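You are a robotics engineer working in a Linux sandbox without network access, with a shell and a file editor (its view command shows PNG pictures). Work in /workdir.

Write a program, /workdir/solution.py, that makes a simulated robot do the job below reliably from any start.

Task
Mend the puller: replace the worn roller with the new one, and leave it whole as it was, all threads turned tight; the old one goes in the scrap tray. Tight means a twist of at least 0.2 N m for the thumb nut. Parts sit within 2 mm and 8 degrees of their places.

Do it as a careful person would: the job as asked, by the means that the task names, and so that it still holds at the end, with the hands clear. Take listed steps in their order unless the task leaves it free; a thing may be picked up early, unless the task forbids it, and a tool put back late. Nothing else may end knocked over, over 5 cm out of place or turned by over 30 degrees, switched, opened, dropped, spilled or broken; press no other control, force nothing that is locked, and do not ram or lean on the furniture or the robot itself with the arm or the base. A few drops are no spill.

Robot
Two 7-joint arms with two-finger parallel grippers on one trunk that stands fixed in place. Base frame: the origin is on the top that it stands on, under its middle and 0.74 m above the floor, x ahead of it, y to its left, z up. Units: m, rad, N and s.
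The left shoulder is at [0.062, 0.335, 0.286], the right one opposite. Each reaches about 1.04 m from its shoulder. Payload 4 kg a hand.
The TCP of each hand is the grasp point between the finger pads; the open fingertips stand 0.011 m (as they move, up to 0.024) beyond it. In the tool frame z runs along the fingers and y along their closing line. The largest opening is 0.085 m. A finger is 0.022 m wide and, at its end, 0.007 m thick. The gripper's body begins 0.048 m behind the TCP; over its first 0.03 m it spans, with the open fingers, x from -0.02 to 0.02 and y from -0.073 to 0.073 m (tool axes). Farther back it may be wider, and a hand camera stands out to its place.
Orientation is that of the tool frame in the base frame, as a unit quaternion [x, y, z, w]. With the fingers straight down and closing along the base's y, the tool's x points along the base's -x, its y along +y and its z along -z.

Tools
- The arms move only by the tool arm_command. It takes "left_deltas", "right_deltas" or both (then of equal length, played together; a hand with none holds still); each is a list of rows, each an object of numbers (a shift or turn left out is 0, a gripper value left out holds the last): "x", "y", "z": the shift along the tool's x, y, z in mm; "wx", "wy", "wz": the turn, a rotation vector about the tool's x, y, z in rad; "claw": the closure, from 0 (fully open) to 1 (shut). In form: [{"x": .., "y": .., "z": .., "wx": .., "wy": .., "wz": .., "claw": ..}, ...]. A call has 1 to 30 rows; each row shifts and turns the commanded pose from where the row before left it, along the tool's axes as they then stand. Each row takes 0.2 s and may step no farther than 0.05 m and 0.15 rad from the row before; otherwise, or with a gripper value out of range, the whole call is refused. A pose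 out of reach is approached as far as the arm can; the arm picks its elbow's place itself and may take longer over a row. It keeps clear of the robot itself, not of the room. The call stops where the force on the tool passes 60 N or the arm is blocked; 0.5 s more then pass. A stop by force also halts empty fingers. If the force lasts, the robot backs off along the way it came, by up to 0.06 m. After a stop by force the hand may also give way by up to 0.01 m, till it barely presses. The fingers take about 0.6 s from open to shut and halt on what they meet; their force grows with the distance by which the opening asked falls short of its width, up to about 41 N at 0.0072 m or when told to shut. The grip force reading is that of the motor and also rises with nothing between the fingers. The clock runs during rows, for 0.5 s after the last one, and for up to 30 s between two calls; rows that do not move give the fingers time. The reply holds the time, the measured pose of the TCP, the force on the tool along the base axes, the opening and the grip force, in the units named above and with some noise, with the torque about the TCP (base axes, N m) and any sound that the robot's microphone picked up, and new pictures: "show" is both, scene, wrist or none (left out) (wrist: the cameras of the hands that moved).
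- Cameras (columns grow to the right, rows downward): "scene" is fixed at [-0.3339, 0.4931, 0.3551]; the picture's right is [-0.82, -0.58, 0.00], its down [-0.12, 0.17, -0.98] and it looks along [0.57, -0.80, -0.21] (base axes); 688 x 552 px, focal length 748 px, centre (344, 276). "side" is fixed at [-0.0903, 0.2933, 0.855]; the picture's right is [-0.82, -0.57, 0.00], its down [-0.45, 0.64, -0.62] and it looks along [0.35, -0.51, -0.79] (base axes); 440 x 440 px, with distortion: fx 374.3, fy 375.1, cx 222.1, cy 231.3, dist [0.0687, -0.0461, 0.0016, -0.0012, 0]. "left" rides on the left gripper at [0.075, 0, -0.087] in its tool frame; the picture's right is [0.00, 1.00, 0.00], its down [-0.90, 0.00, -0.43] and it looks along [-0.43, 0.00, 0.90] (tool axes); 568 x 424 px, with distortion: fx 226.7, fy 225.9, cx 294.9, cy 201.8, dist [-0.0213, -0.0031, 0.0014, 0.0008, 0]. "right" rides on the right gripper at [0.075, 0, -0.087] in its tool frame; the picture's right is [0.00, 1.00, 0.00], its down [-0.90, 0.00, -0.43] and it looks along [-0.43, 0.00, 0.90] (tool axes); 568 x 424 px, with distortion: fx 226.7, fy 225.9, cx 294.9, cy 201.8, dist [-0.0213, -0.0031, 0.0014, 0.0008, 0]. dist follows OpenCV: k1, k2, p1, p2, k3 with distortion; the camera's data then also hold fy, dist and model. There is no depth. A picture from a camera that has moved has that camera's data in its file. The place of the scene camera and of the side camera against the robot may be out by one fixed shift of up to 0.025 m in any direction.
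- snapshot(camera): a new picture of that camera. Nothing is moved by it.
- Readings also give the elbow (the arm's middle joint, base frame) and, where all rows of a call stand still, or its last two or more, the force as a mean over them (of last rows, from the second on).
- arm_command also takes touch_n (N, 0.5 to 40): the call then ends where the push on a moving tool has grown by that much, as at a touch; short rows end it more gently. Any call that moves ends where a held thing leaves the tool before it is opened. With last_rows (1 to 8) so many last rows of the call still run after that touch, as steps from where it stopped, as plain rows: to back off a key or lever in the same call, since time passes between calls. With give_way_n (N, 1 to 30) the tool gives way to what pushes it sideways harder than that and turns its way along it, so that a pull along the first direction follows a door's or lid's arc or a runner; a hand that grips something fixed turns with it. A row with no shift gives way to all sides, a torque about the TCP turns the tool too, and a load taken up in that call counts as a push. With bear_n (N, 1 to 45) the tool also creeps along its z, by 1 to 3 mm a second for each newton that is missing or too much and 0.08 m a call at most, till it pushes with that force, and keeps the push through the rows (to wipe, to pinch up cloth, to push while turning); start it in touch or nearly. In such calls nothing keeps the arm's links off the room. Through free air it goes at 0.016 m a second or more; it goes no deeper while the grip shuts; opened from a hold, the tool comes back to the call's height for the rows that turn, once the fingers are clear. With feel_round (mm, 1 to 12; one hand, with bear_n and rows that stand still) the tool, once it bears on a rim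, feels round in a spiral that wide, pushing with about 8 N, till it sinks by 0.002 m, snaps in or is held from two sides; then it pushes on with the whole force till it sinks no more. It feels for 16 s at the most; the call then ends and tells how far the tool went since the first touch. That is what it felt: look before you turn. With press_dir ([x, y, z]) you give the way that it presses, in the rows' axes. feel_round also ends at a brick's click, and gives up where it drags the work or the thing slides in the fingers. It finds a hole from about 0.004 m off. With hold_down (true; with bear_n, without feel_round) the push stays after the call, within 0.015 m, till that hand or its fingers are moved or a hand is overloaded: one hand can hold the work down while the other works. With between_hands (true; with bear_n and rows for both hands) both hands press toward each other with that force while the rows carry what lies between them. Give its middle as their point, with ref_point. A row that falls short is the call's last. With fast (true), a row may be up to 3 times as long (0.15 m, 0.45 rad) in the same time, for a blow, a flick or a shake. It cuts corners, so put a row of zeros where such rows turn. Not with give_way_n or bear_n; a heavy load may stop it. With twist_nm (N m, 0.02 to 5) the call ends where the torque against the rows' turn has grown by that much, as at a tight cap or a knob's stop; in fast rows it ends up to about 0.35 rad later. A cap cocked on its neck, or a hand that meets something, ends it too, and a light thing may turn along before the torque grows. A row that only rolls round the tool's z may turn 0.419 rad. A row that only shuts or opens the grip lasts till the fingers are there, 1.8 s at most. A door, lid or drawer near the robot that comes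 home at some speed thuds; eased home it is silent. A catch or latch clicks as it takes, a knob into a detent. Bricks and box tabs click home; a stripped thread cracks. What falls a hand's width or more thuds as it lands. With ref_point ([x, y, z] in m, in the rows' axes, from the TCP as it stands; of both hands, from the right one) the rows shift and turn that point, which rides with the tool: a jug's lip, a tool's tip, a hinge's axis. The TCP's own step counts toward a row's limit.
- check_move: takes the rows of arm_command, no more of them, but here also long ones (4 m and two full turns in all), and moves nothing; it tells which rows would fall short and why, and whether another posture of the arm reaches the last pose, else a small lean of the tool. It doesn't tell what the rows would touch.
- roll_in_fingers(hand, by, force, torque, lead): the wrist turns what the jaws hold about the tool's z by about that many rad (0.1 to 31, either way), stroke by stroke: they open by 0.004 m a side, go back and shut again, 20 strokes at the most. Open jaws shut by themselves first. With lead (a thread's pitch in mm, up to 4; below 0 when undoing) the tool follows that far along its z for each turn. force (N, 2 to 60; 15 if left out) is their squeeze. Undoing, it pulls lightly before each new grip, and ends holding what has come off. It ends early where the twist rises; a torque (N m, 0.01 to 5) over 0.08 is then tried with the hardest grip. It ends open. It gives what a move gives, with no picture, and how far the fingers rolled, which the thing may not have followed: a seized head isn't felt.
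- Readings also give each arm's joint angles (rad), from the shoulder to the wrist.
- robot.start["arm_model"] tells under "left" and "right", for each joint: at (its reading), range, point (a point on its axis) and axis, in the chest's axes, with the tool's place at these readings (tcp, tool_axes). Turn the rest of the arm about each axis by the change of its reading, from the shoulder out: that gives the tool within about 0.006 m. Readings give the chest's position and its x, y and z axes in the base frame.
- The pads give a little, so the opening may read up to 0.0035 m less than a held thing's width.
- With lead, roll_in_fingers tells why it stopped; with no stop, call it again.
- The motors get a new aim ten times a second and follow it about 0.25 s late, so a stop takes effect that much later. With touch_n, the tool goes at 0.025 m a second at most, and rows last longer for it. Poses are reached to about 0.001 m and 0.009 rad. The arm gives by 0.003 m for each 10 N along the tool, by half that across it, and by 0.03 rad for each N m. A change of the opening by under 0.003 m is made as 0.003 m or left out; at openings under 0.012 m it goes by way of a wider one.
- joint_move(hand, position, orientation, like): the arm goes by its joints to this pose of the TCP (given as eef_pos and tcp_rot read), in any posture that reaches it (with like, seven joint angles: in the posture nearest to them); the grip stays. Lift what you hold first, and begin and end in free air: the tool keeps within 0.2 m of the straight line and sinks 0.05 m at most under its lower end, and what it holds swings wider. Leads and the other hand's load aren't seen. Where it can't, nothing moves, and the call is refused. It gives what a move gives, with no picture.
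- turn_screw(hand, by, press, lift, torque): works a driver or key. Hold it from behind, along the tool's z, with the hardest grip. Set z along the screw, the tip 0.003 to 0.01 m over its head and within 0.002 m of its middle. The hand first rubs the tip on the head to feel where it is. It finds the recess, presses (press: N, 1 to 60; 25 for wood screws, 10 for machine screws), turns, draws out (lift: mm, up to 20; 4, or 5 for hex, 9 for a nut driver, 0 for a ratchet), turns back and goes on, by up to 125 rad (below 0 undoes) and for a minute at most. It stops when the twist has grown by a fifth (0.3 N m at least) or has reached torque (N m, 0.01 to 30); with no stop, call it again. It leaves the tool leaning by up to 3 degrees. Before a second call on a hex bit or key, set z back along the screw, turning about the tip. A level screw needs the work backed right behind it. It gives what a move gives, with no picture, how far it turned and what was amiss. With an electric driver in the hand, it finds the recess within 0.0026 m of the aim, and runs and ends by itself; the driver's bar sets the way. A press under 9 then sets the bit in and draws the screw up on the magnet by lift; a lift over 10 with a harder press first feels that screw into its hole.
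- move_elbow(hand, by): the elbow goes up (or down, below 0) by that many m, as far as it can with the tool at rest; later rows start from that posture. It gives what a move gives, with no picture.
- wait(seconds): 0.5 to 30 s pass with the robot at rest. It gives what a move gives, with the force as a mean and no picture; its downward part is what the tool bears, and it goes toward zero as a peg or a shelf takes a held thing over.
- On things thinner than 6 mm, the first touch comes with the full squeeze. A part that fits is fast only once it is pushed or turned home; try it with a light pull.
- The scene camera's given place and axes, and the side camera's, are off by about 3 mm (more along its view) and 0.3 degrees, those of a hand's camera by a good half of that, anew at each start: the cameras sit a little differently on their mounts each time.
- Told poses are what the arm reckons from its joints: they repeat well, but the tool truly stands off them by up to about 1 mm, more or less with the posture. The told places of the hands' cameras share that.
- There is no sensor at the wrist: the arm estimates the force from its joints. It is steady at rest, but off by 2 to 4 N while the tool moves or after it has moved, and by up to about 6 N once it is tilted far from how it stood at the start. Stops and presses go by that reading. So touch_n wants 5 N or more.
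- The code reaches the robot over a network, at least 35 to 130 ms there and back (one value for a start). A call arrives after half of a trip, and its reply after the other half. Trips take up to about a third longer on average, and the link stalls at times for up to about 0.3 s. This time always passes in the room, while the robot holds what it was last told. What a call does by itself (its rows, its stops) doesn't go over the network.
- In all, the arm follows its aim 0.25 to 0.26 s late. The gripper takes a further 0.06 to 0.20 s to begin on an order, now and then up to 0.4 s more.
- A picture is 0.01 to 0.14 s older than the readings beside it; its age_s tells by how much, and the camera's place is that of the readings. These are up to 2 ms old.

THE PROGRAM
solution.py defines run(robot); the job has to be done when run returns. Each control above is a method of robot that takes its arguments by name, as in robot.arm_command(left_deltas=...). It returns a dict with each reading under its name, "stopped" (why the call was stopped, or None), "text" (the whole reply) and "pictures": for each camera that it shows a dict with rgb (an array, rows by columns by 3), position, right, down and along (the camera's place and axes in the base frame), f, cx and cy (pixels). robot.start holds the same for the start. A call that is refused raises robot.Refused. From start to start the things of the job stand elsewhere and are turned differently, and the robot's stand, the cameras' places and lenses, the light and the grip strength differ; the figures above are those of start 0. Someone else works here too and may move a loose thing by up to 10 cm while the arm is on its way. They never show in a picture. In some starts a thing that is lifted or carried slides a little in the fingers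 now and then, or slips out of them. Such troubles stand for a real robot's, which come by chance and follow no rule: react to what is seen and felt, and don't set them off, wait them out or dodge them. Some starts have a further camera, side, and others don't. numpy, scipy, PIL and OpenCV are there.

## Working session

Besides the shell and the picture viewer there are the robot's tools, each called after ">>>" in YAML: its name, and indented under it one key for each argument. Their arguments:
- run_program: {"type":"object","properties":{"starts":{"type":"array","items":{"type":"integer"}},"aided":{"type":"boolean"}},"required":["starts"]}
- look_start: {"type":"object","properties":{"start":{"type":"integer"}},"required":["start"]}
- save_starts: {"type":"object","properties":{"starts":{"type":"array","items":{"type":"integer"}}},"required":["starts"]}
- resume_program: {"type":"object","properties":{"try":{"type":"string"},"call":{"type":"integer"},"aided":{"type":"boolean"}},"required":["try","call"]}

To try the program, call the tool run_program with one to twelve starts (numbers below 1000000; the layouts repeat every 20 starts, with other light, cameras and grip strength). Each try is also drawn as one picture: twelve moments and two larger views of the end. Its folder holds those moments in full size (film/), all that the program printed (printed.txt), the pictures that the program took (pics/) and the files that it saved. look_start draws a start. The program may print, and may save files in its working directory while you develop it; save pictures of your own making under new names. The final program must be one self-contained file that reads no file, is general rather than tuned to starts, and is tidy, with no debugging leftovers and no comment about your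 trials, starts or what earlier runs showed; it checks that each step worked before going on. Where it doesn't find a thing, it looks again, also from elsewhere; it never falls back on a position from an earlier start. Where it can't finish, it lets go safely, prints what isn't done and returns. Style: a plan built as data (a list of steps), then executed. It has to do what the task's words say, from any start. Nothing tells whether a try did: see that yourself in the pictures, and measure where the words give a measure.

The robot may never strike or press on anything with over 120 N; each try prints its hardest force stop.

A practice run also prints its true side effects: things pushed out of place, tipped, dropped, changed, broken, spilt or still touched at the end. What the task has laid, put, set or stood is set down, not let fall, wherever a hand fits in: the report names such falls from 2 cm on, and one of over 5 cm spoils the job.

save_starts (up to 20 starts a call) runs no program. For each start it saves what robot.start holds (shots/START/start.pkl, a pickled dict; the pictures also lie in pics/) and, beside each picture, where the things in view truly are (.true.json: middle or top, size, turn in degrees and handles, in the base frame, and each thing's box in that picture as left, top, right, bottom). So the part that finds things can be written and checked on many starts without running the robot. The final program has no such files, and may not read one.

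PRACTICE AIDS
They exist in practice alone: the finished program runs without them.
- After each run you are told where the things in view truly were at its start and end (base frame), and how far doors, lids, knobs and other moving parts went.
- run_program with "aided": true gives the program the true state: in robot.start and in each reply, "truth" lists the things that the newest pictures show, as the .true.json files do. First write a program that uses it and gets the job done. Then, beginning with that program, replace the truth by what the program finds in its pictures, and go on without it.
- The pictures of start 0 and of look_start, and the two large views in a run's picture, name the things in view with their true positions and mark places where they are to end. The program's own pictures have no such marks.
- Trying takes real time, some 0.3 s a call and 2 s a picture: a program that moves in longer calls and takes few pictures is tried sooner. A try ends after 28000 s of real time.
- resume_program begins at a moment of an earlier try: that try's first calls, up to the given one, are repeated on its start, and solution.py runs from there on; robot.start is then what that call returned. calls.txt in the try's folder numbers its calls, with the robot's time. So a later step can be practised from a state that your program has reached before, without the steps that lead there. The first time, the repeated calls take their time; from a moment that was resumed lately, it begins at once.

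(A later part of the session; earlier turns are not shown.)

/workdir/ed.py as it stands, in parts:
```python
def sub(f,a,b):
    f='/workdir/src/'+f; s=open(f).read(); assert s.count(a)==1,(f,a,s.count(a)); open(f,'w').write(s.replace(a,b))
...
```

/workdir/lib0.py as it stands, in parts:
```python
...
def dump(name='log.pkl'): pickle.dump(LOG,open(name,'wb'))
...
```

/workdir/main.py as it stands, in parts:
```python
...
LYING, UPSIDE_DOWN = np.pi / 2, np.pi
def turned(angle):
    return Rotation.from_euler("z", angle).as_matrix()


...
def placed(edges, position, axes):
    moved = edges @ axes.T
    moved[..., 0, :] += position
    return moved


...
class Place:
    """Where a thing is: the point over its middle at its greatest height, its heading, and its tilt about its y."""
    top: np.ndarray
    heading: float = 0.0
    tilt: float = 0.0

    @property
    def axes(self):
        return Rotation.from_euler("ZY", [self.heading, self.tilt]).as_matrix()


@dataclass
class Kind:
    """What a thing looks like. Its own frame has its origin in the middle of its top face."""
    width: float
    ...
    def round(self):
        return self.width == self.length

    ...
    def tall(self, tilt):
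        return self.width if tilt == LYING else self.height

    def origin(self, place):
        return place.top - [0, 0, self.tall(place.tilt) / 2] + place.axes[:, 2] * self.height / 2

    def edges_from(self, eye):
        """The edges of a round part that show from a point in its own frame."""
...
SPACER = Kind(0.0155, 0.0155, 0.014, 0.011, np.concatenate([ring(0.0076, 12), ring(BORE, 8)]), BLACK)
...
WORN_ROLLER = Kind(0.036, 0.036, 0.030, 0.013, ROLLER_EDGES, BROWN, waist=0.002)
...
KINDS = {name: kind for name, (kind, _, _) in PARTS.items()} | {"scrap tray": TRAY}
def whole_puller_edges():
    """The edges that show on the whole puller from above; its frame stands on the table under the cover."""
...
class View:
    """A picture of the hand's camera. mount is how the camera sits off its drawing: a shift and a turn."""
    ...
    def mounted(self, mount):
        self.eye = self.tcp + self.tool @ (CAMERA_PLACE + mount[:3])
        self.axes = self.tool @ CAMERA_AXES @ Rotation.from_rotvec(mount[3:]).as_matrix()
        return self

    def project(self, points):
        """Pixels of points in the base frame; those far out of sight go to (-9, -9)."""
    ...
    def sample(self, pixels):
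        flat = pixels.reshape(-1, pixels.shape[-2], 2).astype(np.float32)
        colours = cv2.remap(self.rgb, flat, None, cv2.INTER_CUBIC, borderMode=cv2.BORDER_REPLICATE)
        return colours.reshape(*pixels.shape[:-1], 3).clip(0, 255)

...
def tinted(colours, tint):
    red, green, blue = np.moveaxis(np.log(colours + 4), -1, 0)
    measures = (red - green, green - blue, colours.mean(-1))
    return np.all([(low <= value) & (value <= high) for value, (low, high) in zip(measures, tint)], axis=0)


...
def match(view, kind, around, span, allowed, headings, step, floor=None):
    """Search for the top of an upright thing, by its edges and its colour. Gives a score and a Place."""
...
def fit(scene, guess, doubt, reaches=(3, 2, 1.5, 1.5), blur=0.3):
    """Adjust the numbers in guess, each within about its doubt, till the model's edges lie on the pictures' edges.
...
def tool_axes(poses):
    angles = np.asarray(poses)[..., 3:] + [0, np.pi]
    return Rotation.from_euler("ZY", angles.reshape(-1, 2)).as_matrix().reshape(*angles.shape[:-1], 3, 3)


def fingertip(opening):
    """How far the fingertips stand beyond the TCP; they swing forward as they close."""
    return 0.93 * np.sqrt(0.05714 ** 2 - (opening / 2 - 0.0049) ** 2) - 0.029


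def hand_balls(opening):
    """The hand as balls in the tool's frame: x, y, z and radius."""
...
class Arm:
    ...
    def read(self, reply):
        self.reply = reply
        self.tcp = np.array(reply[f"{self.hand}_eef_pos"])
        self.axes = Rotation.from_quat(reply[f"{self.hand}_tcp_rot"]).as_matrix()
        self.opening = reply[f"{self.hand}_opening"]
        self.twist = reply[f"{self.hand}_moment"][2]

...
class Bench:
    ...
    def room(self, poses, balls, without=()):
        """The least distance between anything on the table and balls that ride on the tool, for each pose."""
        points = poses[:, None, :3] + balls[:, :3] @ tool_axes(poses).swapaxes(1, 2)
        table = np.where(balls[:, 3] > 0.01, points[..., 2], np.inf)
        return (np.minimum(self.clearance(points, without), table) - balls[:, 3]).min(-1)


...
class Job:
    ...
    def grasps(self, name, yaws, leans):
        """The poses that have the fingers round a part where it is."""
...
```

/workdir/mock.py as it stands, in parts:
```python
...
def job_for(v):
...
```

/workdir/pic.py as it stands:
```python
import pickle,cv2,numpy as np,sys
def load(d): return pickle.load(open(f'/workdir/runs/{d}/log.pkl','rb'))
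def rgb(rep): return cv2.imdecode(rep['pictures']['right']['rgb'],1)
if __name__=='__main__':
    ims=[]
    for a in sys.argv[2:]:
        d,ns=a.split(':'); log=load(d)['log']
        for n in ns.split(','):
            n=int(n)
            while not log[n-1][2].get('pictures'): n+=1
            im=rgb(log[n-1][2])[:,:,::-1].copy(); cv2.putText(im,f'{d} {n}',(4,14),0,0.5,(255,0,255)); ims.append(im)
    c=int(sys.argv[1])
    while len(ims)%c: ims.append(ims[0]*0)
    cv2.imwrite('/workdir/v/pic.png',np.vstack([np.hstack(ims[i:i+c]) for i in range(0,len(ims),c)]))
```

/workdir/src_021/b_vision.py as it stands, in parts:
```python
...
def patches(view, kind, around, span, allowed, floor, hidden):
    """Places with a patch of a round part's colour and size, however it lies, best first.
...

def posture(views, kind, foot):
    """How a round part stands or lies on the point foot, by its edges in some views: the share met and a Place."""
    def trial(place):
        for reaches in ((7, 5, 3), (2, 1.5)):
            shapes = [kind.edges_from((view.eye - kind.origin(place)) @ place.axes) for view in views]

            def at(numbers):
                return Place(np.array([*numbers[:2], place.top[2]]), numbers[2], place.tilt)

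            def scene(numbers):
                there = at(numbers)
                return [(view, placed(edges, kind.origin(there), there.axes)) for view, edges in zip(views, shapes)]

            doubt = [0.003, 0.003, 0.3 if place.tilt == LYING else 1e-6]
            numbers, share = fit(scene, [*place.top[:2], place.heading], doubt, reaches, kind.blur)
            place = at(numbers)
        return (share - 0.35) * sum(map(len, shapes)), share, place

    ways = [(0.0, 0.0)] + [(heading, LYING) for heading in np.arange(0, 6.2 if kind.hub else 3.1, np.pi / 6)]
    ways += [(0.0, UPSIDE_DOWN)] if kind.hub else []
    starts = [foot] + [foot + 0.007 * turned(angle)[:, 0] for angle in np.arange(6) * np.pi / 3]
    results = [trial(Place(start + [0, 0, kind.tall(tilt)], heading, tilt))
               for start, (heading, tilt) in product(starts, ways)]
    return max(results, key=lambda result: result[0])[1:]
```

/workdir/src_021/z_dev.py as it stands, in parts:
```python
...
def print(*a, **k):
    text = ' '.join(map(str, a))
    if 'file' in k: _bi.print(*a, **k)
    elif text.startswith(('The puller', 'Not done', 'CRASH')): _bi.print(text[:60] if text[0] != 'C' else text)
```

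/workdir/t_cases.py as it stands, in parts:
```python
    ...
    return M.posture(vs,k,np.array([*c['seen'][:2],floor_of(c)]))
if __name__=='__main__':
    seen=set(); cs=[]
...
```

View /workdir/v/pic.png

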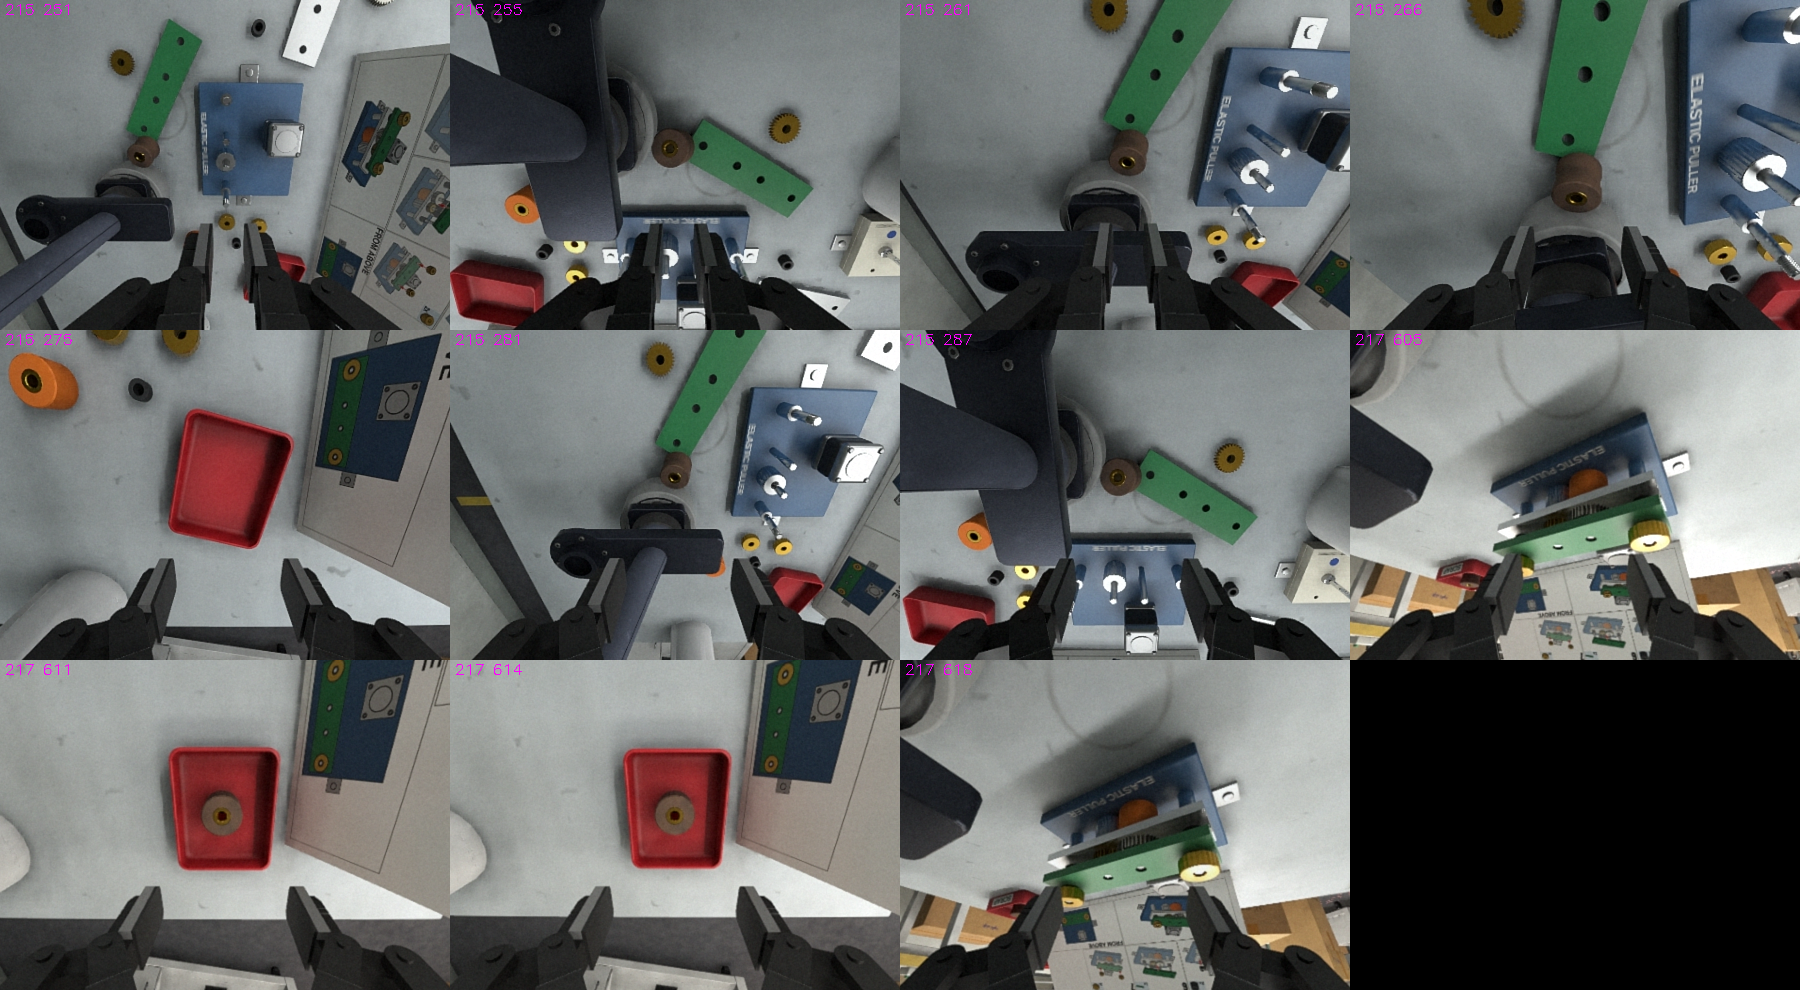

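```bash
cd /workdir; cat > off2.py <<'E'
"""views and the puller's measurement from the pictures that a final-build run saved"""
import numpy as np, main as M, cv2, json, glob
np.set_printoptions(suppress=True,precision=1,linewidth=200)
def numbers(run): return sorted(int(f.split('/')[-1].split('_')[0]) for f in glob.glob(f'/workdir/runs/{run}/pics/*_right.png'))[1:]
def view(run,n,mount):
    p=json.load(open(f'/workdir/runs/{run}/pics/{n:03d}_right.json')); p['rgb']=cv2.imread(f'/workdir/runs/{run}/pics/{n:03d}_right.png')[:,:,::-1]
    v=M.View(p,np.zeros(3),np.zeros(6)); v.tcp=np.array(p['position'])-v.tool@M.CAMERA_PLACE; return v.mounted(mount)
def calibrate(run,c):
    vs=[view(run,n,np.zeros(6)) for n in numbers(run)[3:8]]; e=M.whole_puller_edges()
    x,s=M.fit(lambda n:[(v.mounted(n[3:]),M.placed(e,[*n[:2],0],M.turned(n[2]))) for v in vs],[*c,0,*np.zeros(6)],[0.01,0.01,0.05]+[0.002]*3+[0.003]*3,(7,5,3,2,1.5,1.5))
    return x[3:],x[:3],s
E
cat > t_y.py <<'E'
from off2 import *
out=[]
for run,c in (('021_start200',(.14,.025)),('021_start211',(.14,.075)),('021_start216',(.14,.075)),('021_start219',(.24,.075))):
    mount,p,s=calibrate(run,c); ns=numbers(run); print(run,mount*1000,p*1000,round(s,2))
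    for i,n in enumerate(ns):
        v=view(run,n,mount)
        if abs(v.tcp[0]-c[0])<.003 and abs(abs(v.tcp[1]-c[1])-.06)<.003 and .115<v.tcp[2]<.122:
            r=[]
            for m in ns[i-2:i]:
                w=view(run,m,mount); sc,pl=M.match(w,M.SPACER,np.array([*w.tcp[:2],.014]),.012,M.anywhere,[0.],.001)
                if pl is None: continue
                x,sh=M.fit(lambda q:[(w,M.placed(M.SPACER.edges,[*q,.014],np.eye(3)))],pl.top[:2],[.003,.003]); r.append((m,round(w.tcp[2]*1000),x*1000,round(sh,2)))
            if r: print('  ',n,r); out.append(cv2.resize(v.rgb[170:290,235:355,::-1],None,fx=2,fy=2)); cv2.putText(out[-1],f'{run[-3:]} {n}',(4,14),0,0.5,(255,0,255))
while len(out)%7: out.append(out[0]*0)
cv2.imwrite('v/pic.png',np.vstack([np.hstack(out[i:i+7]) for i in range(0,len(out),7)]))
E
python3 t_y.py; cat exp/drops.py
```

```text
021_start200 [ 1.2 -0.6 -4.7 -1.5 -1.5  2.5] [140.9  25.3  -3. ] 0.89
021_start211 [ 0.2 -1.9 -2.7  1.1 -1.7  7.9] [139.5  75.8  -4.7] 0.87
021_start216 [-2.  -2.   4.   2.9  2.2 -1. ] [139.6  75.9   1.2] 0.85
021_start219 [-2.3  0.6  1.5  3.1 -0.1  1. ] [241.   75.4   0.8] 0.81
_rng = np.random.default_rng(int(_tm.time() * 1000) % 2**31 + _os.getpid())
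def _drop(job, name, mode):
    if name in job.__dict__.setdefault('dropped', {}).get(mode, ()): return job.take_off(name) if job.hold or job.places[name].tilt else None
    arm = job.arm
    job.fetch(name)
    hold = job.hold
    if mode == 'puller':
        spot = job.bench.on_puller(_rng.uniform(-0.02, 0.09), _rng.uniform(-0.08, 0.08), 0)
        poses = hold.poses(spot, 0.1, YAWS, 0.0)
    else:
        spots = job.parking_poses(hold); spot = spots[_rng.integers(min(len(spots), 600))]
        yaws, leans = np.array(list(product(YAWS, np.radians([35, 45, 55] if mode == 'lean' else [0])))).T
        poses = hold.poses(spot, 0.03 if mode == 'lean' else 0.1, yaws, leans)
        if mode == 'lean': poses = poses[poses[:, 4] > 0.9]
    poses = job.ranked(poses, job.balls(), costs=_rng.uniform(0, 0.3, len(poses)), rise=0.0)
    job.travel(job.first_open(poses, rise=0))
    job.dropped.setdefault(mode, []).append(name)
    _note('DROP', name, mode, arm.pose[:3] * 1000)
    arm.fingers(KINDS[name].width + 0.02)
    job.lose(name); job.back_off()
    job.take_off(name)
def _d(job, name, mode):
    _note('STEP drop', name, mode)
    try: _drop(job, name, mode)
    except Trouble as e: _note('TROUBLE', e); raise
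Job.drop = _d
_i = PLAN.index(("put_on", "new roller"))
PLAN[_i:_i] = [('drop', n, m) for n, m in [('right thumb nut', 'lean'), ('left spacer', 'lean'), ('new roller', 'lean'), ('left thumb nut', 'lean'), ('small gear', 'lean'), ('right spacer', 'high')]]
_i = PLAN.index(("put_on", "left spacer"))
PLAN[_i:_i] = [('drop', 'left spacer', 'puller')]
_i = PLAN.index(("put_on", "right thumb nut"))
PLAN[_i:_i] = [('drop', 'right thumb nut', 'puller')]Traceback (most recent call last):
  File "/workdir/t_y.py", line 15, in <module>
    cv2.imwrite('v/pic.png',np.vstack([np.hstack(out[i:i+7]) for i in range(0,len(out),7)]))
                            ~~~~~~~~~^^^^^^^^^^^^^^^^^^^^^^^^^^^^^^^^^^^^^^^^^^^^^^^^^^^^^^
    return _nx.concatenate(arrs, 0, dtype=dtype, casting=casting)
           ~~~~~~~~~~~~~~~^^^^^^^^^^^^^^^^^^^^^^^^^^^^^^^^^^^^^^^
ValueError: need at least one array to concatenate
```

View /workdir/v/pic.png

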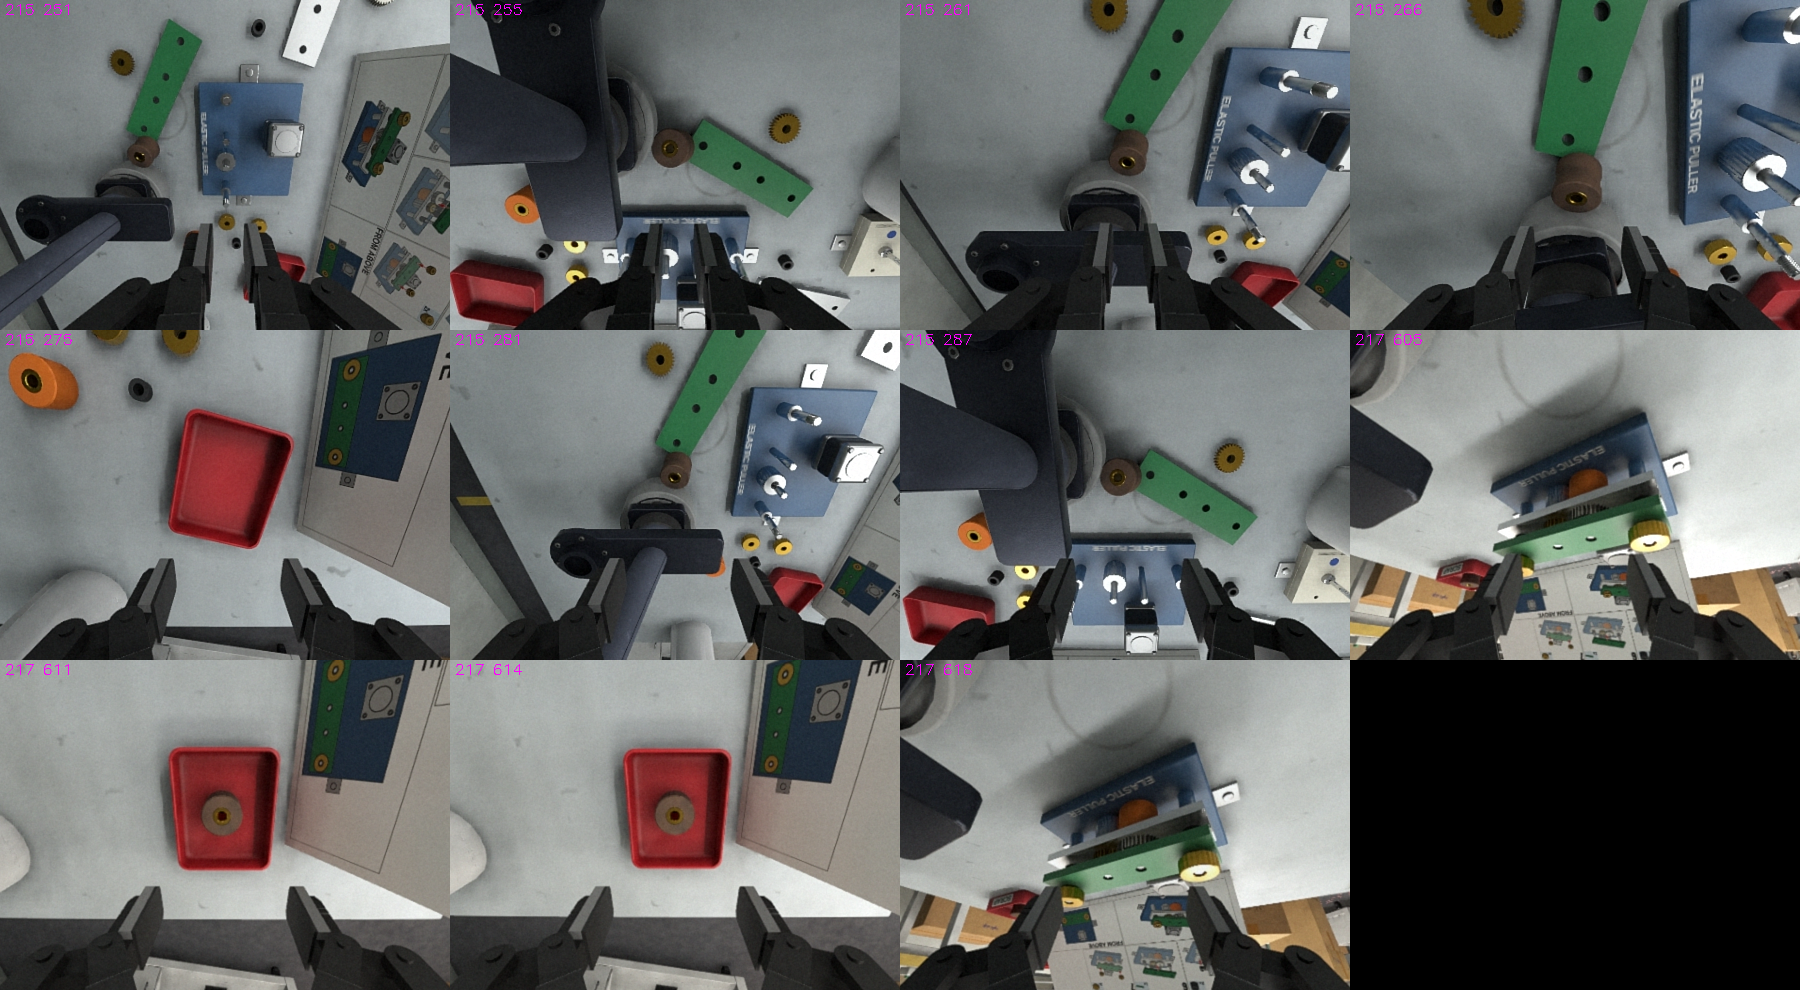

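```bash
cd /workdir; sed -i 's/v.tcp=np.array(p\[.position.\])-v.tool@M.CAMERA_PLACE; return v.mounted(mount)/v.tcp=np.array(p["position"])-v.tool@M.CAMERA_PLACE; v.mounted(mount); v.about=v.eye-v.tool@M.CAMERA_PLACE; return v/' off2.py; sed -i 's/v\.tcp/v.about/g; s/w\.tcp/w.about/g; s/<\.003/<.005/g; s/\.115<v.about\[2\]<\.122/.112<v.about[2]<.124/' t_y.py; python3 t_y.py
```

```text
021_start200 [ 1.2 -0.6 -4.7 -1.5 -1.5  2.5] [140.9  25.3  -3. ] 0.89
021_start211 [ 0.2 -1.9 -2.7  1.1 -1.7  7.9] [139.5  75.8  -4.7] 0.87
021_start216 [-2.  -2.   4.   2.9  2.2 -1. ] [139.6  75.9   1.2] 0.85
   342 [(334, 78, array([178.1, 215.1]), 0.85), (336, 42, array([177.8, 215.1]), 0.85)]
   363 [(354, 78, array([ 51.9, 107.8]), 0.91), (356, 42, array([ 51.7, 107.8]), 0.85)]
   381 [(373, 78, array([ 96.6, -74. ]), 0.92), (375, 42, array([ 96.9, -74.1]), 0.87)]
   425 [(416, 78, array([215.1, 202.7]), 0.4), (419, 43, array([214.5, 201.1]), 0.31)]
   443 [(435, 78, array([221.4, -34.1]), 0.42), (437, 43, array([218.2, -52.8]), 0.44)]
021_start219 [-2.3  0.6  1.5  3.1 -0.1  1. ] [241.   75.4   0.8] 0.81
   368 [(360, 81, array([279.3, -63. ]), 0.71), (362, 45, array([279.1, -63. ]), 0.79)]
   389 [(381, 81, array([324.1, 188. ]), 0.8), (383, 45, array([323.9, 187.7]), 0.8)]
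   410 [(401, 80, array([324.2, 188.8]), 0.6), (403, 44, array([324.3, 188.5]), 0.9)]
   453 [(445, 81, array([181.7, 184.5]), 0.42), (447, 46, array([186.8, 168.4]), 0.41)]
   472 [(463, 80, array([327., -29.]), 0.4), (465, 45, array([323.6, -30.1]), 0.36)][ WARN:0@5.053] global loadsave.cpp:1063 imwrite_ Unsupported depth image for selected encoder is fallbacked to CV_8U.
```

View /workdir/v/pic.png

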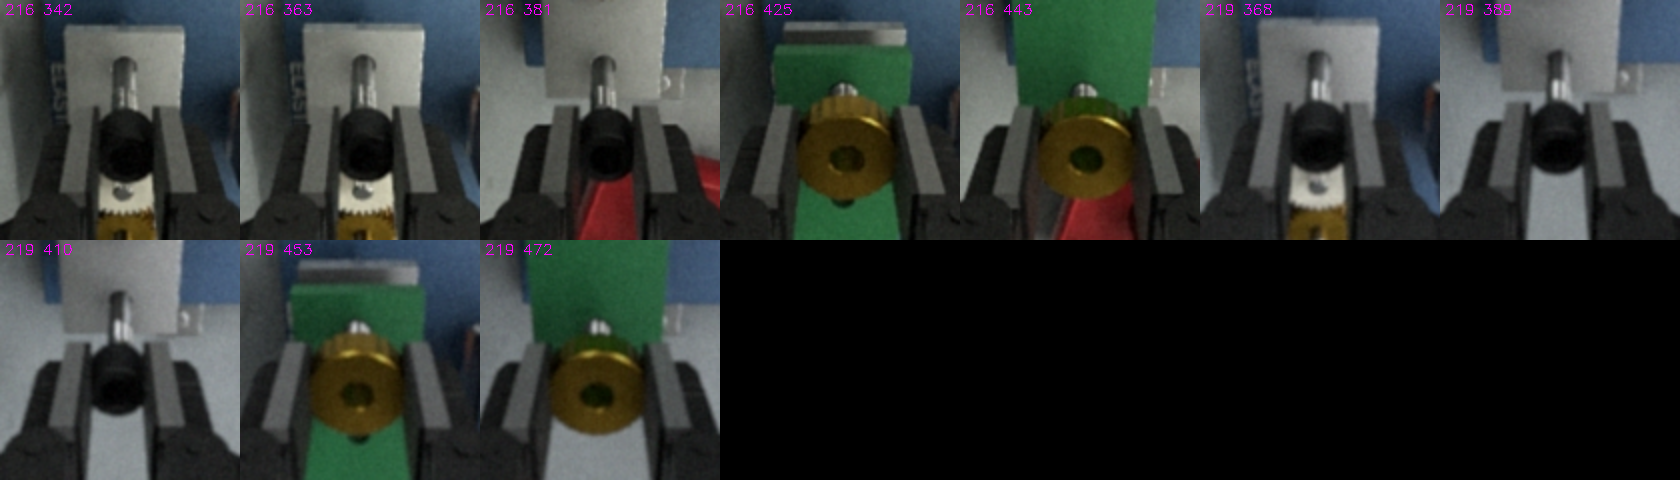

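```bash
cd /workdir; cat t_hold.py; python3 dataset.py 014 015 016 017 018 019 020
```

```text
from t_cases import *
from scipy.spatial.transform import Rotation
def one(h):
    kind=M.KINDS[h['name']]
    if not kind.round: return None
    v=view(h['view'],h['mount']); ax=M.tool_axes([0,0,0,0,0]).T
    def scene(n): return [(v,M.placed(M.placed(kind.edges,h['origin']+n[:3],ax),v.tcp,v.tool))]
    return [M.fit(scene,[s,0,0,0,0],[0.003,0.0005,1e-6,1e-6,1e-6],(5,3,2,1.5),kind.blur) for s in (0,0.003,0.006,0.009)]
R=Pool(2).map(one,holds); n=0
for h,r in zip(holds,R):
    if r is None: continue
    best=max(r,key=lambda x:x[1]); t=h['truth']; k=M.KINDS[h['name']]
    slide=t and (h['view']['tcp'][2]-t['centre'][2]-h['origin'][2]-k.height/2)*1000
    if abs(best[0][0])>0.0012 or best[1]<0.33 or (slide and abs(slide)>2): print(h['run'][-12:],h['view']['n'],h['name'],'slide',slide and round(slide,1),t and t['tilt'],[(round(x[0][0]*1000,1),round(x[1],2)) for x in r])
    else: n+=1
print(n,'plain')
309 424
```

```bash
cd /workdir; cat > t_hold.py <<'E'
from t_cases import *
def one(h):
    kind=M.KINDS[h['name']]
    if not kind.round: return None
    v=view(h['view'],h['mount']); ax=M.tool_axes([0,0,0,0,0]).T; out=[]
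    eye=(M.CAMERA_PLACE-h['origin'])@ax
    full=kind.edges_from(eye)
    fore=full[abs(full[:,4,1,1])<0.85]
    for edges in (kind.edges,full,fore):
        def scene(n): return [(v,M.placed(M.placed(edges,h['origin']+n[:3],ax),v.tcp,v.tool))]
        out.append([M.fit(scene,[s,0,0,0,0],[0.003,0.0005,1e-6,1e-6,1e-6],(5,3,2,1.5),kind.blur) for s in (0,0.003,0.006,0.009)])
    return out
seen=set(); hs=[]
for h in holds:
    k=(h['run'],h['view']['n'])
    if k not in seen: seen.add(k); hs.append(h)
R=Pool(2).map(one,hs); stats={}
for h,r in zip(hs,R):
    if r is None: continue
    t=h['truth']; k=M.KINDS[h['name']]
    slide=t and (h['view']['tcp'][2]-t['centre'][2]-h['origin'][2]-k.height/2)*1000
    ms=[]
    for f in r:
        a=max([x[1] for x in f if abs(x[0][0])<=0.0015]+[0]); b=max([x[1] for x in f if abs(x[0][0])>0.0015]+[0]); ms.append((round(a,2),round(b,2)))
    if slide and abs(slide)>2: print('SLID',h['run'][-12:],h['view']['n'],h['name'],round(slide,1),ms)
    else: stats.setdefault(h['name'].split(' ',1)[1] if 'left' in h['name'] or 'right' in h['name'] else h['name'],[]).append(ms)
for n,s in stats.items():
    s=np.array(s); print(n,len(s),'least share',s[:,:,0].min(0).tolist(),'least margins',[np.sort((s[:,i,0]-s[:,i,1]).round(2))[:4].tolist() for i in range(3)])
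E
python3 t_hold.py
```

```text
SLID 014_start58 557 right thumb nut -5.6 [(0.44, 0.33), (0.46, 0.5), (0.33, 0.38)]
SLID 014_start58 561 right thumb nut -5.4 [(0.54, 0.42), (0.35, 0.47), (0.3, 0.42)]
SLID 014_start58 566 right thumb nut -5.1 [(0.51, 0.36), (0.38, 0.42), (0.28, 0.44)]
SLID 014_start58 571 right thumb nut -5.0 [(0.42, 0.39), (0.39, 0.5), (0.31, 0.42)]
SLID 014_start58 576 right thumb nut -5.5 [(0.5, 0.44), (0.32, 0.46), (0.37, 0.38)]
SLID 019_start102 347 new roller 9.7 [(0.34, 0.33), (0.34, 0.35), (0.31, 0.37)]
SLID 019_start102 351 new roller 8.6 [(0.37, 0.33), (0.31, 0.42), (0.29, 0.37)]
SLID 019_start102 355 new roller 8.9 [(0, 0.35), (0, 0.34), (0, 0.31)]
SLID 019_start102 359 new roller 8.6 [(0.29, 0.42), (0.37, 0.4), (0.29, 0.43)]
SLID 019_start102 368 new roller 7.1 [(0.24, 0.41), (0.29, 0.42), (0.26, 0.38)]
SLID 019_start105 648 left thumb nut 2.9 [(0, 0.71), (0, 0.61), (0, 0.54)]
SLID 019_start106 448 new roller 5.5 [(0.28, 0.4), (0.33, 0.38), (0.41, 0.38)]
SLID 019_start106 463 new roller 5.3 [(0.26, 0.4), (0.27, 0.43), (0.52, 0.36)]
SLID 019_start106 477 new roller 5.6 [(0.26, 0.43), (0.37, 0.39), (0.44, 0.36)]
SLID 019_start106 491 new roller 5.0 [(0.37, 0.41), (0.39, 0.43), (0.38, 0.36)]
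SLID 019_start106 505 new roller 4.8 [(0, 0.44), (0, 0.52), (0, 0.4)]
SLID 019_start106 821 left thumb nut 10.2 [(0.33, 0.57), (0.34, 0.51), (0.52, 0.52)]
SLID 019_start106 825 left thumb nut 10.7 [(0.33, 0.54), (0.38, 0.49), (0.59, 0.52)]
SLID 019_start106 830 left thumb nut 10.4 [(0.32, 0.57), (0.42, 0.55), (0.55, 0.57)]
SLID 019_start106 917 right thumb nut 3.6 [(0, 0.54), (0, 0.5), (0, 0.57)]
new roller 26 least share [0.52, 0.59, 0.5] least margins [[0.18, 0.23, 0.24, 0.26], [0.25, 0.27, 0.27, 0.3], [0.11, 0.21, 0.22, 0.24]]
large gear 20 least share [0.34, 0.28, 0.24] least margins [[0.09, 0.1, 0.11, 0.11], [-0.03, -0.01, 0.03, 0.04], [0.02, 0.06, 0.08, 0.08]]
small gear 20 least share [0.47, 0.4, 0.41] least margins [[0.22, 0.22, 0.23, 0.25], [0.09, 0.12, 0.16, 0.16], [0.15, 0.15, 0.17, 0.17]]
spacer 34 least share [0.64, 0.6, 0.55] least margins [[0.1, 0.11, 0.12, 0.12], [0.11, 0.13, 0.13, 0.14], [0.06, 0.08, 0.13, 0.16]]
thumb nut 32 least share [0.61, 0.67, 0.63] least margins [[0.03, 0.13, 0.16, 0.17], [0.24, 0.27, 0.27, 0.3], [0.28, 0.33, 0.34, 0.35]]
```

```bash
cd /workdir; cat > t_y.py <<'E'
from off2 import *
kind=M.SPACER; ax=M.tool_axes([0,0,0,0,0]).T; origin=np.array([0,0,M.fingertip(kind.width)-kind.depth])
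for run,c in (('021_start200',(.14,.025)),('021_start211',(.14,.075)),('021_start216',(.14,.075)),('021_start219',(.24,.075))):
    mount,p,s=calibrate(run,c); ns=numbers(run); pu=M.Place(np.array([*p[:2],0]),p[2])
    for i,n in enumerate(ns):
        v=view(run,n,mount)
        for y in M.STUDS:
            t=pu.top+M.turned(p[2])@[0,y,0.0965+0.014+origin[2]]
            if np.linalg.norm((v.about-t)[:2])<.007 and abs(v.about[2]-t[2])<.008 and M.tinted(v.sample(v.project((t-[0,0,origin[2]]+[[.005,0,0],[-.005,0,0]])[None])),M.BLACK).all():
                for edges in (kind.edges,kind.edges_from((M.CAMERA_PLACE-origin)@ax)):
                    f=[M.fit(lambda q:[(v,M.placed(M.placed(edges,origin+q,ax),t,v.tool))],[s,0,0],[0.003,0.0005,1e-6],(5,3,2,1.5),kind.blur) for s in (0,0.003,0.006,0.009)]
                    print(run[-3:],n,[(float(round(x[0][0]*1000,1)),round(x[1],2)) for x in f],end='   ')
                print()
E
python3 t_y.py
```

```text
200 389 [(-0.9, 0.84), (2.2, 0.47), (6.9, 0.45), (10.5, 0.71)]   200 389 [(-1.0, 0.7), (2.0, 0.54), (6.5, 0.41), (10.8, 0.53)]   
200 428 [(-0.5, 0.86), (-0.3, 0.88), (7.4, 0.38), (7.8, 0.48)]   200 428 [(-0.5, 0.81), (-0.5, 0.81), (6.7, 0.44), (6.9, 0.39)]   
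211 387 [(-1.7, 0.65), (1.6, 0.34), (6.8, 0.49), (7.4, 0.52)]   211 387 [(-1.7, 0.72), (0.1, 0.47), (6.9, 0.53), (7.0, 0.53)]   
211 408 [(-0.3, 0.73), (0.0, 0.68), (7.6, 0.49), (8.5, 0.7)]   211 408 [(-0.3, 0.68), (-0.3, 0.68), (7.1, 0.46), (8.4, 0.5)]   
216 363 [(-0.2, 0.63), (2.8, 0.59), (7.3, 0.36), (10.1, 0.46)]   216 363 [(-0.7, 0.61), (0.3, 0.5), (6.9, 0.4), (7.8, 0.41)]   
216 381 [(-0.2, 0.69), (2.7, 0.57), (7.7, 0.38), (8.0, 0.45)]   216 381 [(-0.7, 0.72), (2.6, 0.48), (6.9, 0.43), (7.4, 0.39)]   
219 368 [(1.1, 0.73), (1.1, 0.72), (6.8, 0.5), (8.0, 0.45)]   219 368 [(0.3, 0.61), (0.9, 0.54), (6.6, 0.5), (7.2, 0.36)]   
219 389 [(0.4, 0.48), (1.0, 0.67), (7.9, 0.38), (7.9, 0.35)]   219 389 [(0.4, 0.54), (0.7, 0.63), (7.4, 0.48), (7.5, 0.47)]   
219 410 [(0.5, 0.74), (0.6, 0.72), (7.1, 0.58), (8.6, 0.54)]   219 410 [(0.2, 0.64), (0.5, 0.61), (6.9, 0.56), (8.0, 0.43)]   
```

```bash
cd /workdir; python3 - <<'E'
from ed import *
sub(A,'''        return self.width if tilt == LYING else self.height''','''        return self.height * abs(np.cos(tilt)) + self.width * abs(np.sin(tilt))''')
sub(A,'''    @property
    def axes(self):
        return Rotation.from_euler("ZY", [self.heading, self.tilt]).as_matrix()
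''','''    @property
    def axes(self):
        return Rotation.from_euler("ZY", [self.heading, self.tilt]).as_matrix()

    @property
    def askew(self):
        return self.tilt not in (0, LYING, UPSIDE_DOWN)
''')
s=open('src/b_vision.py').read(); i=s.index('def posture(')
open('src/b_vision.py','w').write(s[:i]+'''def posture(views, kind, foot):
    """How a round part stands, lies or leans on the point foot, by its edges: the share of them met and a Place."""
    def trial(place):
        doubt = [0.003, 0.003, 0.003 * place.askew, 0.3 * (place.tilt % np.pi > 0), 0.2 * place.askew]
        for reaches in ((7, 5, 3), (2, 1.5)):
            shapes = [kind.edges_from((view.eye - kind.origin(place)) @ place.axes) for view in views]

            def scene(numbers):
                there = Place(numbers[:3], *numbers[3:])
                return [(view, placed(edges, kind.origin(there), there.axes)) for view, edges in zip(views, shapes)]

            numbers, share = fit(scene, [*place.top, place.heading, place.tilt], doubt, reaches, kind.blur)
            place = Place(numbers[:3], *numbers[3:])
        return (share - 0.35) * sum(map(len, shapes)), share, place

    def best(ways, rise):
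        starts = [foot] + [foot + 0.007 * turned(angle)[:, 0] for angle in np.arange(6) * np.pi / 3]
        return max((trial(Place(start + [0, 0, rise + kind.tall(tilt)], heading, tilt))
                    for start, (heading, tilt) in product(starts, ways)), key=lambda result: result[0])

    headings, tilts = np.arange(12) * np.pi / 6, np.radians([20, 55, 125, 160])
    ways = [(0.0, 0.0)] + [(heading, LYING) for heading in headings[:12 if kind.hub else 6]]
    settled = best(ways + [(0.0, UPSIDE_DOWN)] * bool(kind.hub), 0.0)
    askew = best(list(product(headings[::2], tilts[:4 if kind.hub else 2])), 0.003)
    return settled, askew
''')
E
python3 build.py dev; cat > t_ask.py <<'E'
from t_cases import *
import off2
def extra():
    out=[]
    for run,c,pairs,t in (('021_start212',(.24,.075),[(310,313)],[.185,.103,.026]),('021_start215',(.14,.075),[(255,261),(287,294)],[.024,.066,.02])):
        mount,_,_=off2.calibrate(run,c)
        for pr in pairs:
            vs=[off2.view(run,n,mount) for n in pr]
            p=M.patches(vs[0],M.WORN_ROLLER,np.array(t),0.025,M.anywhere,lambda p:0,[])
            t0=time.process_time(); r=M.posture(vs,M.WORN_ROLLER,p[0]*[1,1,0])
            print(run,pr,t,p[0]*1000,'%.1fs'%(time.process_time()-t0))
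            for s,sh,pl in r: print('    %.1f %.2f'%(s,sh),(pl.top-[0,0,M.WORN_ROLLER.tall(pl.tilt)/2])*1000,np.degrees([pl.heading,pl.tilt]))
if __name__=='__main__':
    extra()
    seen=set(); cs=[]
    for c in cases:
        kk=(c['run'],c['name'],tuple(np.round(c['seen'][:2]/0.006)))
        if kk not in seen: seen.add(kk); cs.append(c)
    t0=time.time(); R=Pool(2).map(one,cs); print(len(cs),time.time()-t0); pickle.dump((cs,R),open('ask.pkl','wb'))
E
timeout 570 python3 t_ask.py
```

```text
021_start212 (310, 313) [0.185, 0.103, 0.026] [188.  108.   16.5] 8.7s
    11.1 0.44 [187.8 106.5  18. ] [86.9 90. ]
    42.4 0.71 [184.7 104.3  26.2] [176.9  11.4]
021_start215 (255, 261) [0.024, 0.066, 0.02] [22.  71.  16.5] 7.8s
    21.5 0.53 [21.7 63.1 15. ] [0. 0.]
    47.5 0.75 [23.  66.7 18.4] [241.9  16.6]
021_start215 (287, 294) [0.024, 0.066, 0.02] [22.  71.  16.5] 7.9s
    28.6 0.59 [21.8 63.6 15. ] [0. 0.]
    44.7 0.73 [23.1 66.7 18.9] [241.8  16.8]
```

```bash
cd /workdir; mkdir -p bg; cp main.py t_cases.py t_ask.py off2.py cases.pkl bg/; cd bg; sed -i 's/^    extra()$//' t_ask.py; OMP_NUM_THREADS=1 OPENBLAS_NUM_THREADS=1 nohup python3 t_ask.py > out.txt 2>&1 &
cd /workdir; cat > t_r.py <<'E'
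import numpy as np,main as M,mock,pickle
B=pickle.load(open('benches.pkl','rb')); r,job=mock.job_for(B[4])
for n in list(job.seated):
    if 'roller' not in n: job.seated.discard(n); job.places.pop(n)
for depth in (0.013,0.018,0.022,0.026):
    M.WORN_ROLLER.depth=depth
    yaws=M.HOME_YAW+np.radians([-60,-45,-30,-20,-10,0,10,20,30,45,60])
    for sl in (0.014,0.008):
        print(depth,sl,(job.bench.room(job.grasps('worn roller',yaws,0*yaws),M.hand_balls(0.036+sl),['worn roller'])*1000).round(1))
E
python3 t_r.py
```

```text
0.013 0.014 [-9.8 -2.8  3.2  6.7  6.6  6.2  6.6  6.7  3.2 -2.8 -9.8]
0.013 0.008 [-11.3  -4.9   0.6   4.3   8.2   7.8   8.2   4.3   0.6  -4.9 -11.3]
0.018 0.014 [-9.8 -2.8  3.2  4.7  3.4  3.   3.4  4.7  3.2 -2.8 -9.8]
0.018 0.008 [-11.3  -4.9   0.6   4.3   5.5   5.1   5.5   4.3   0.6  -4.9 -11.3]
0.022 0.014 [-9.8 -2.8  3.2  3.   1.6  1.1  1.6  3.   3.2 -2.8 -9.8]
0.022 0.008 [-11.3  -4.9   0.6   4.3   4.1   3.7   4.1   4.3   0.6  -4.9 -11.3]
0.026 0.014 [-9.8 -2.8  3.2  2.1  0.6  0.1  0.6  2.1  3.2 -2.8 -9.8]
0.026 0.008 [-11.3  -4.9   0.6   4.3   3.5   3.    3.5   4.3   0.6  -4.9 -11.3]
```

```bash
cd /workdir; python3 slides.py 012 013 014 015 016 | grep -v "[0-9] $" | cut -c1-330; cat bg/out.txt; git diff --stat 2>/dev/null; diff src_021/d_job.py src/d_job.py | head
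```

```text
012_start0 9 bearing plate OUT at 5.3s
014_start46 22 bearing plate OUT at 4.0s; gear cover OUT at 2.3s; left thumb nut slid [-0.6  0.1 11.5] tilt 0 at 1.0s; left thumb nut OUT at 1.7s
014_start55 23 right thumb nut OUT at 2.3s
014_start56 1 right thumb nut slid [ 0.2  0.3 19.2] tilt 0 at 1.0s
014_start58 20 right thumb nut OUT at 2.5s
015_start57 11 bearing plate slid [-0.4 -0.3 -2.6] tilt 0 at 123.5s
016_start60 5 left spacer OUT at 6.3s
016_start61 3 gear cover slid [0.3 0.1 3.9] tilt 0 at 4.0s; gear cover OUT at 4.6s
338
```

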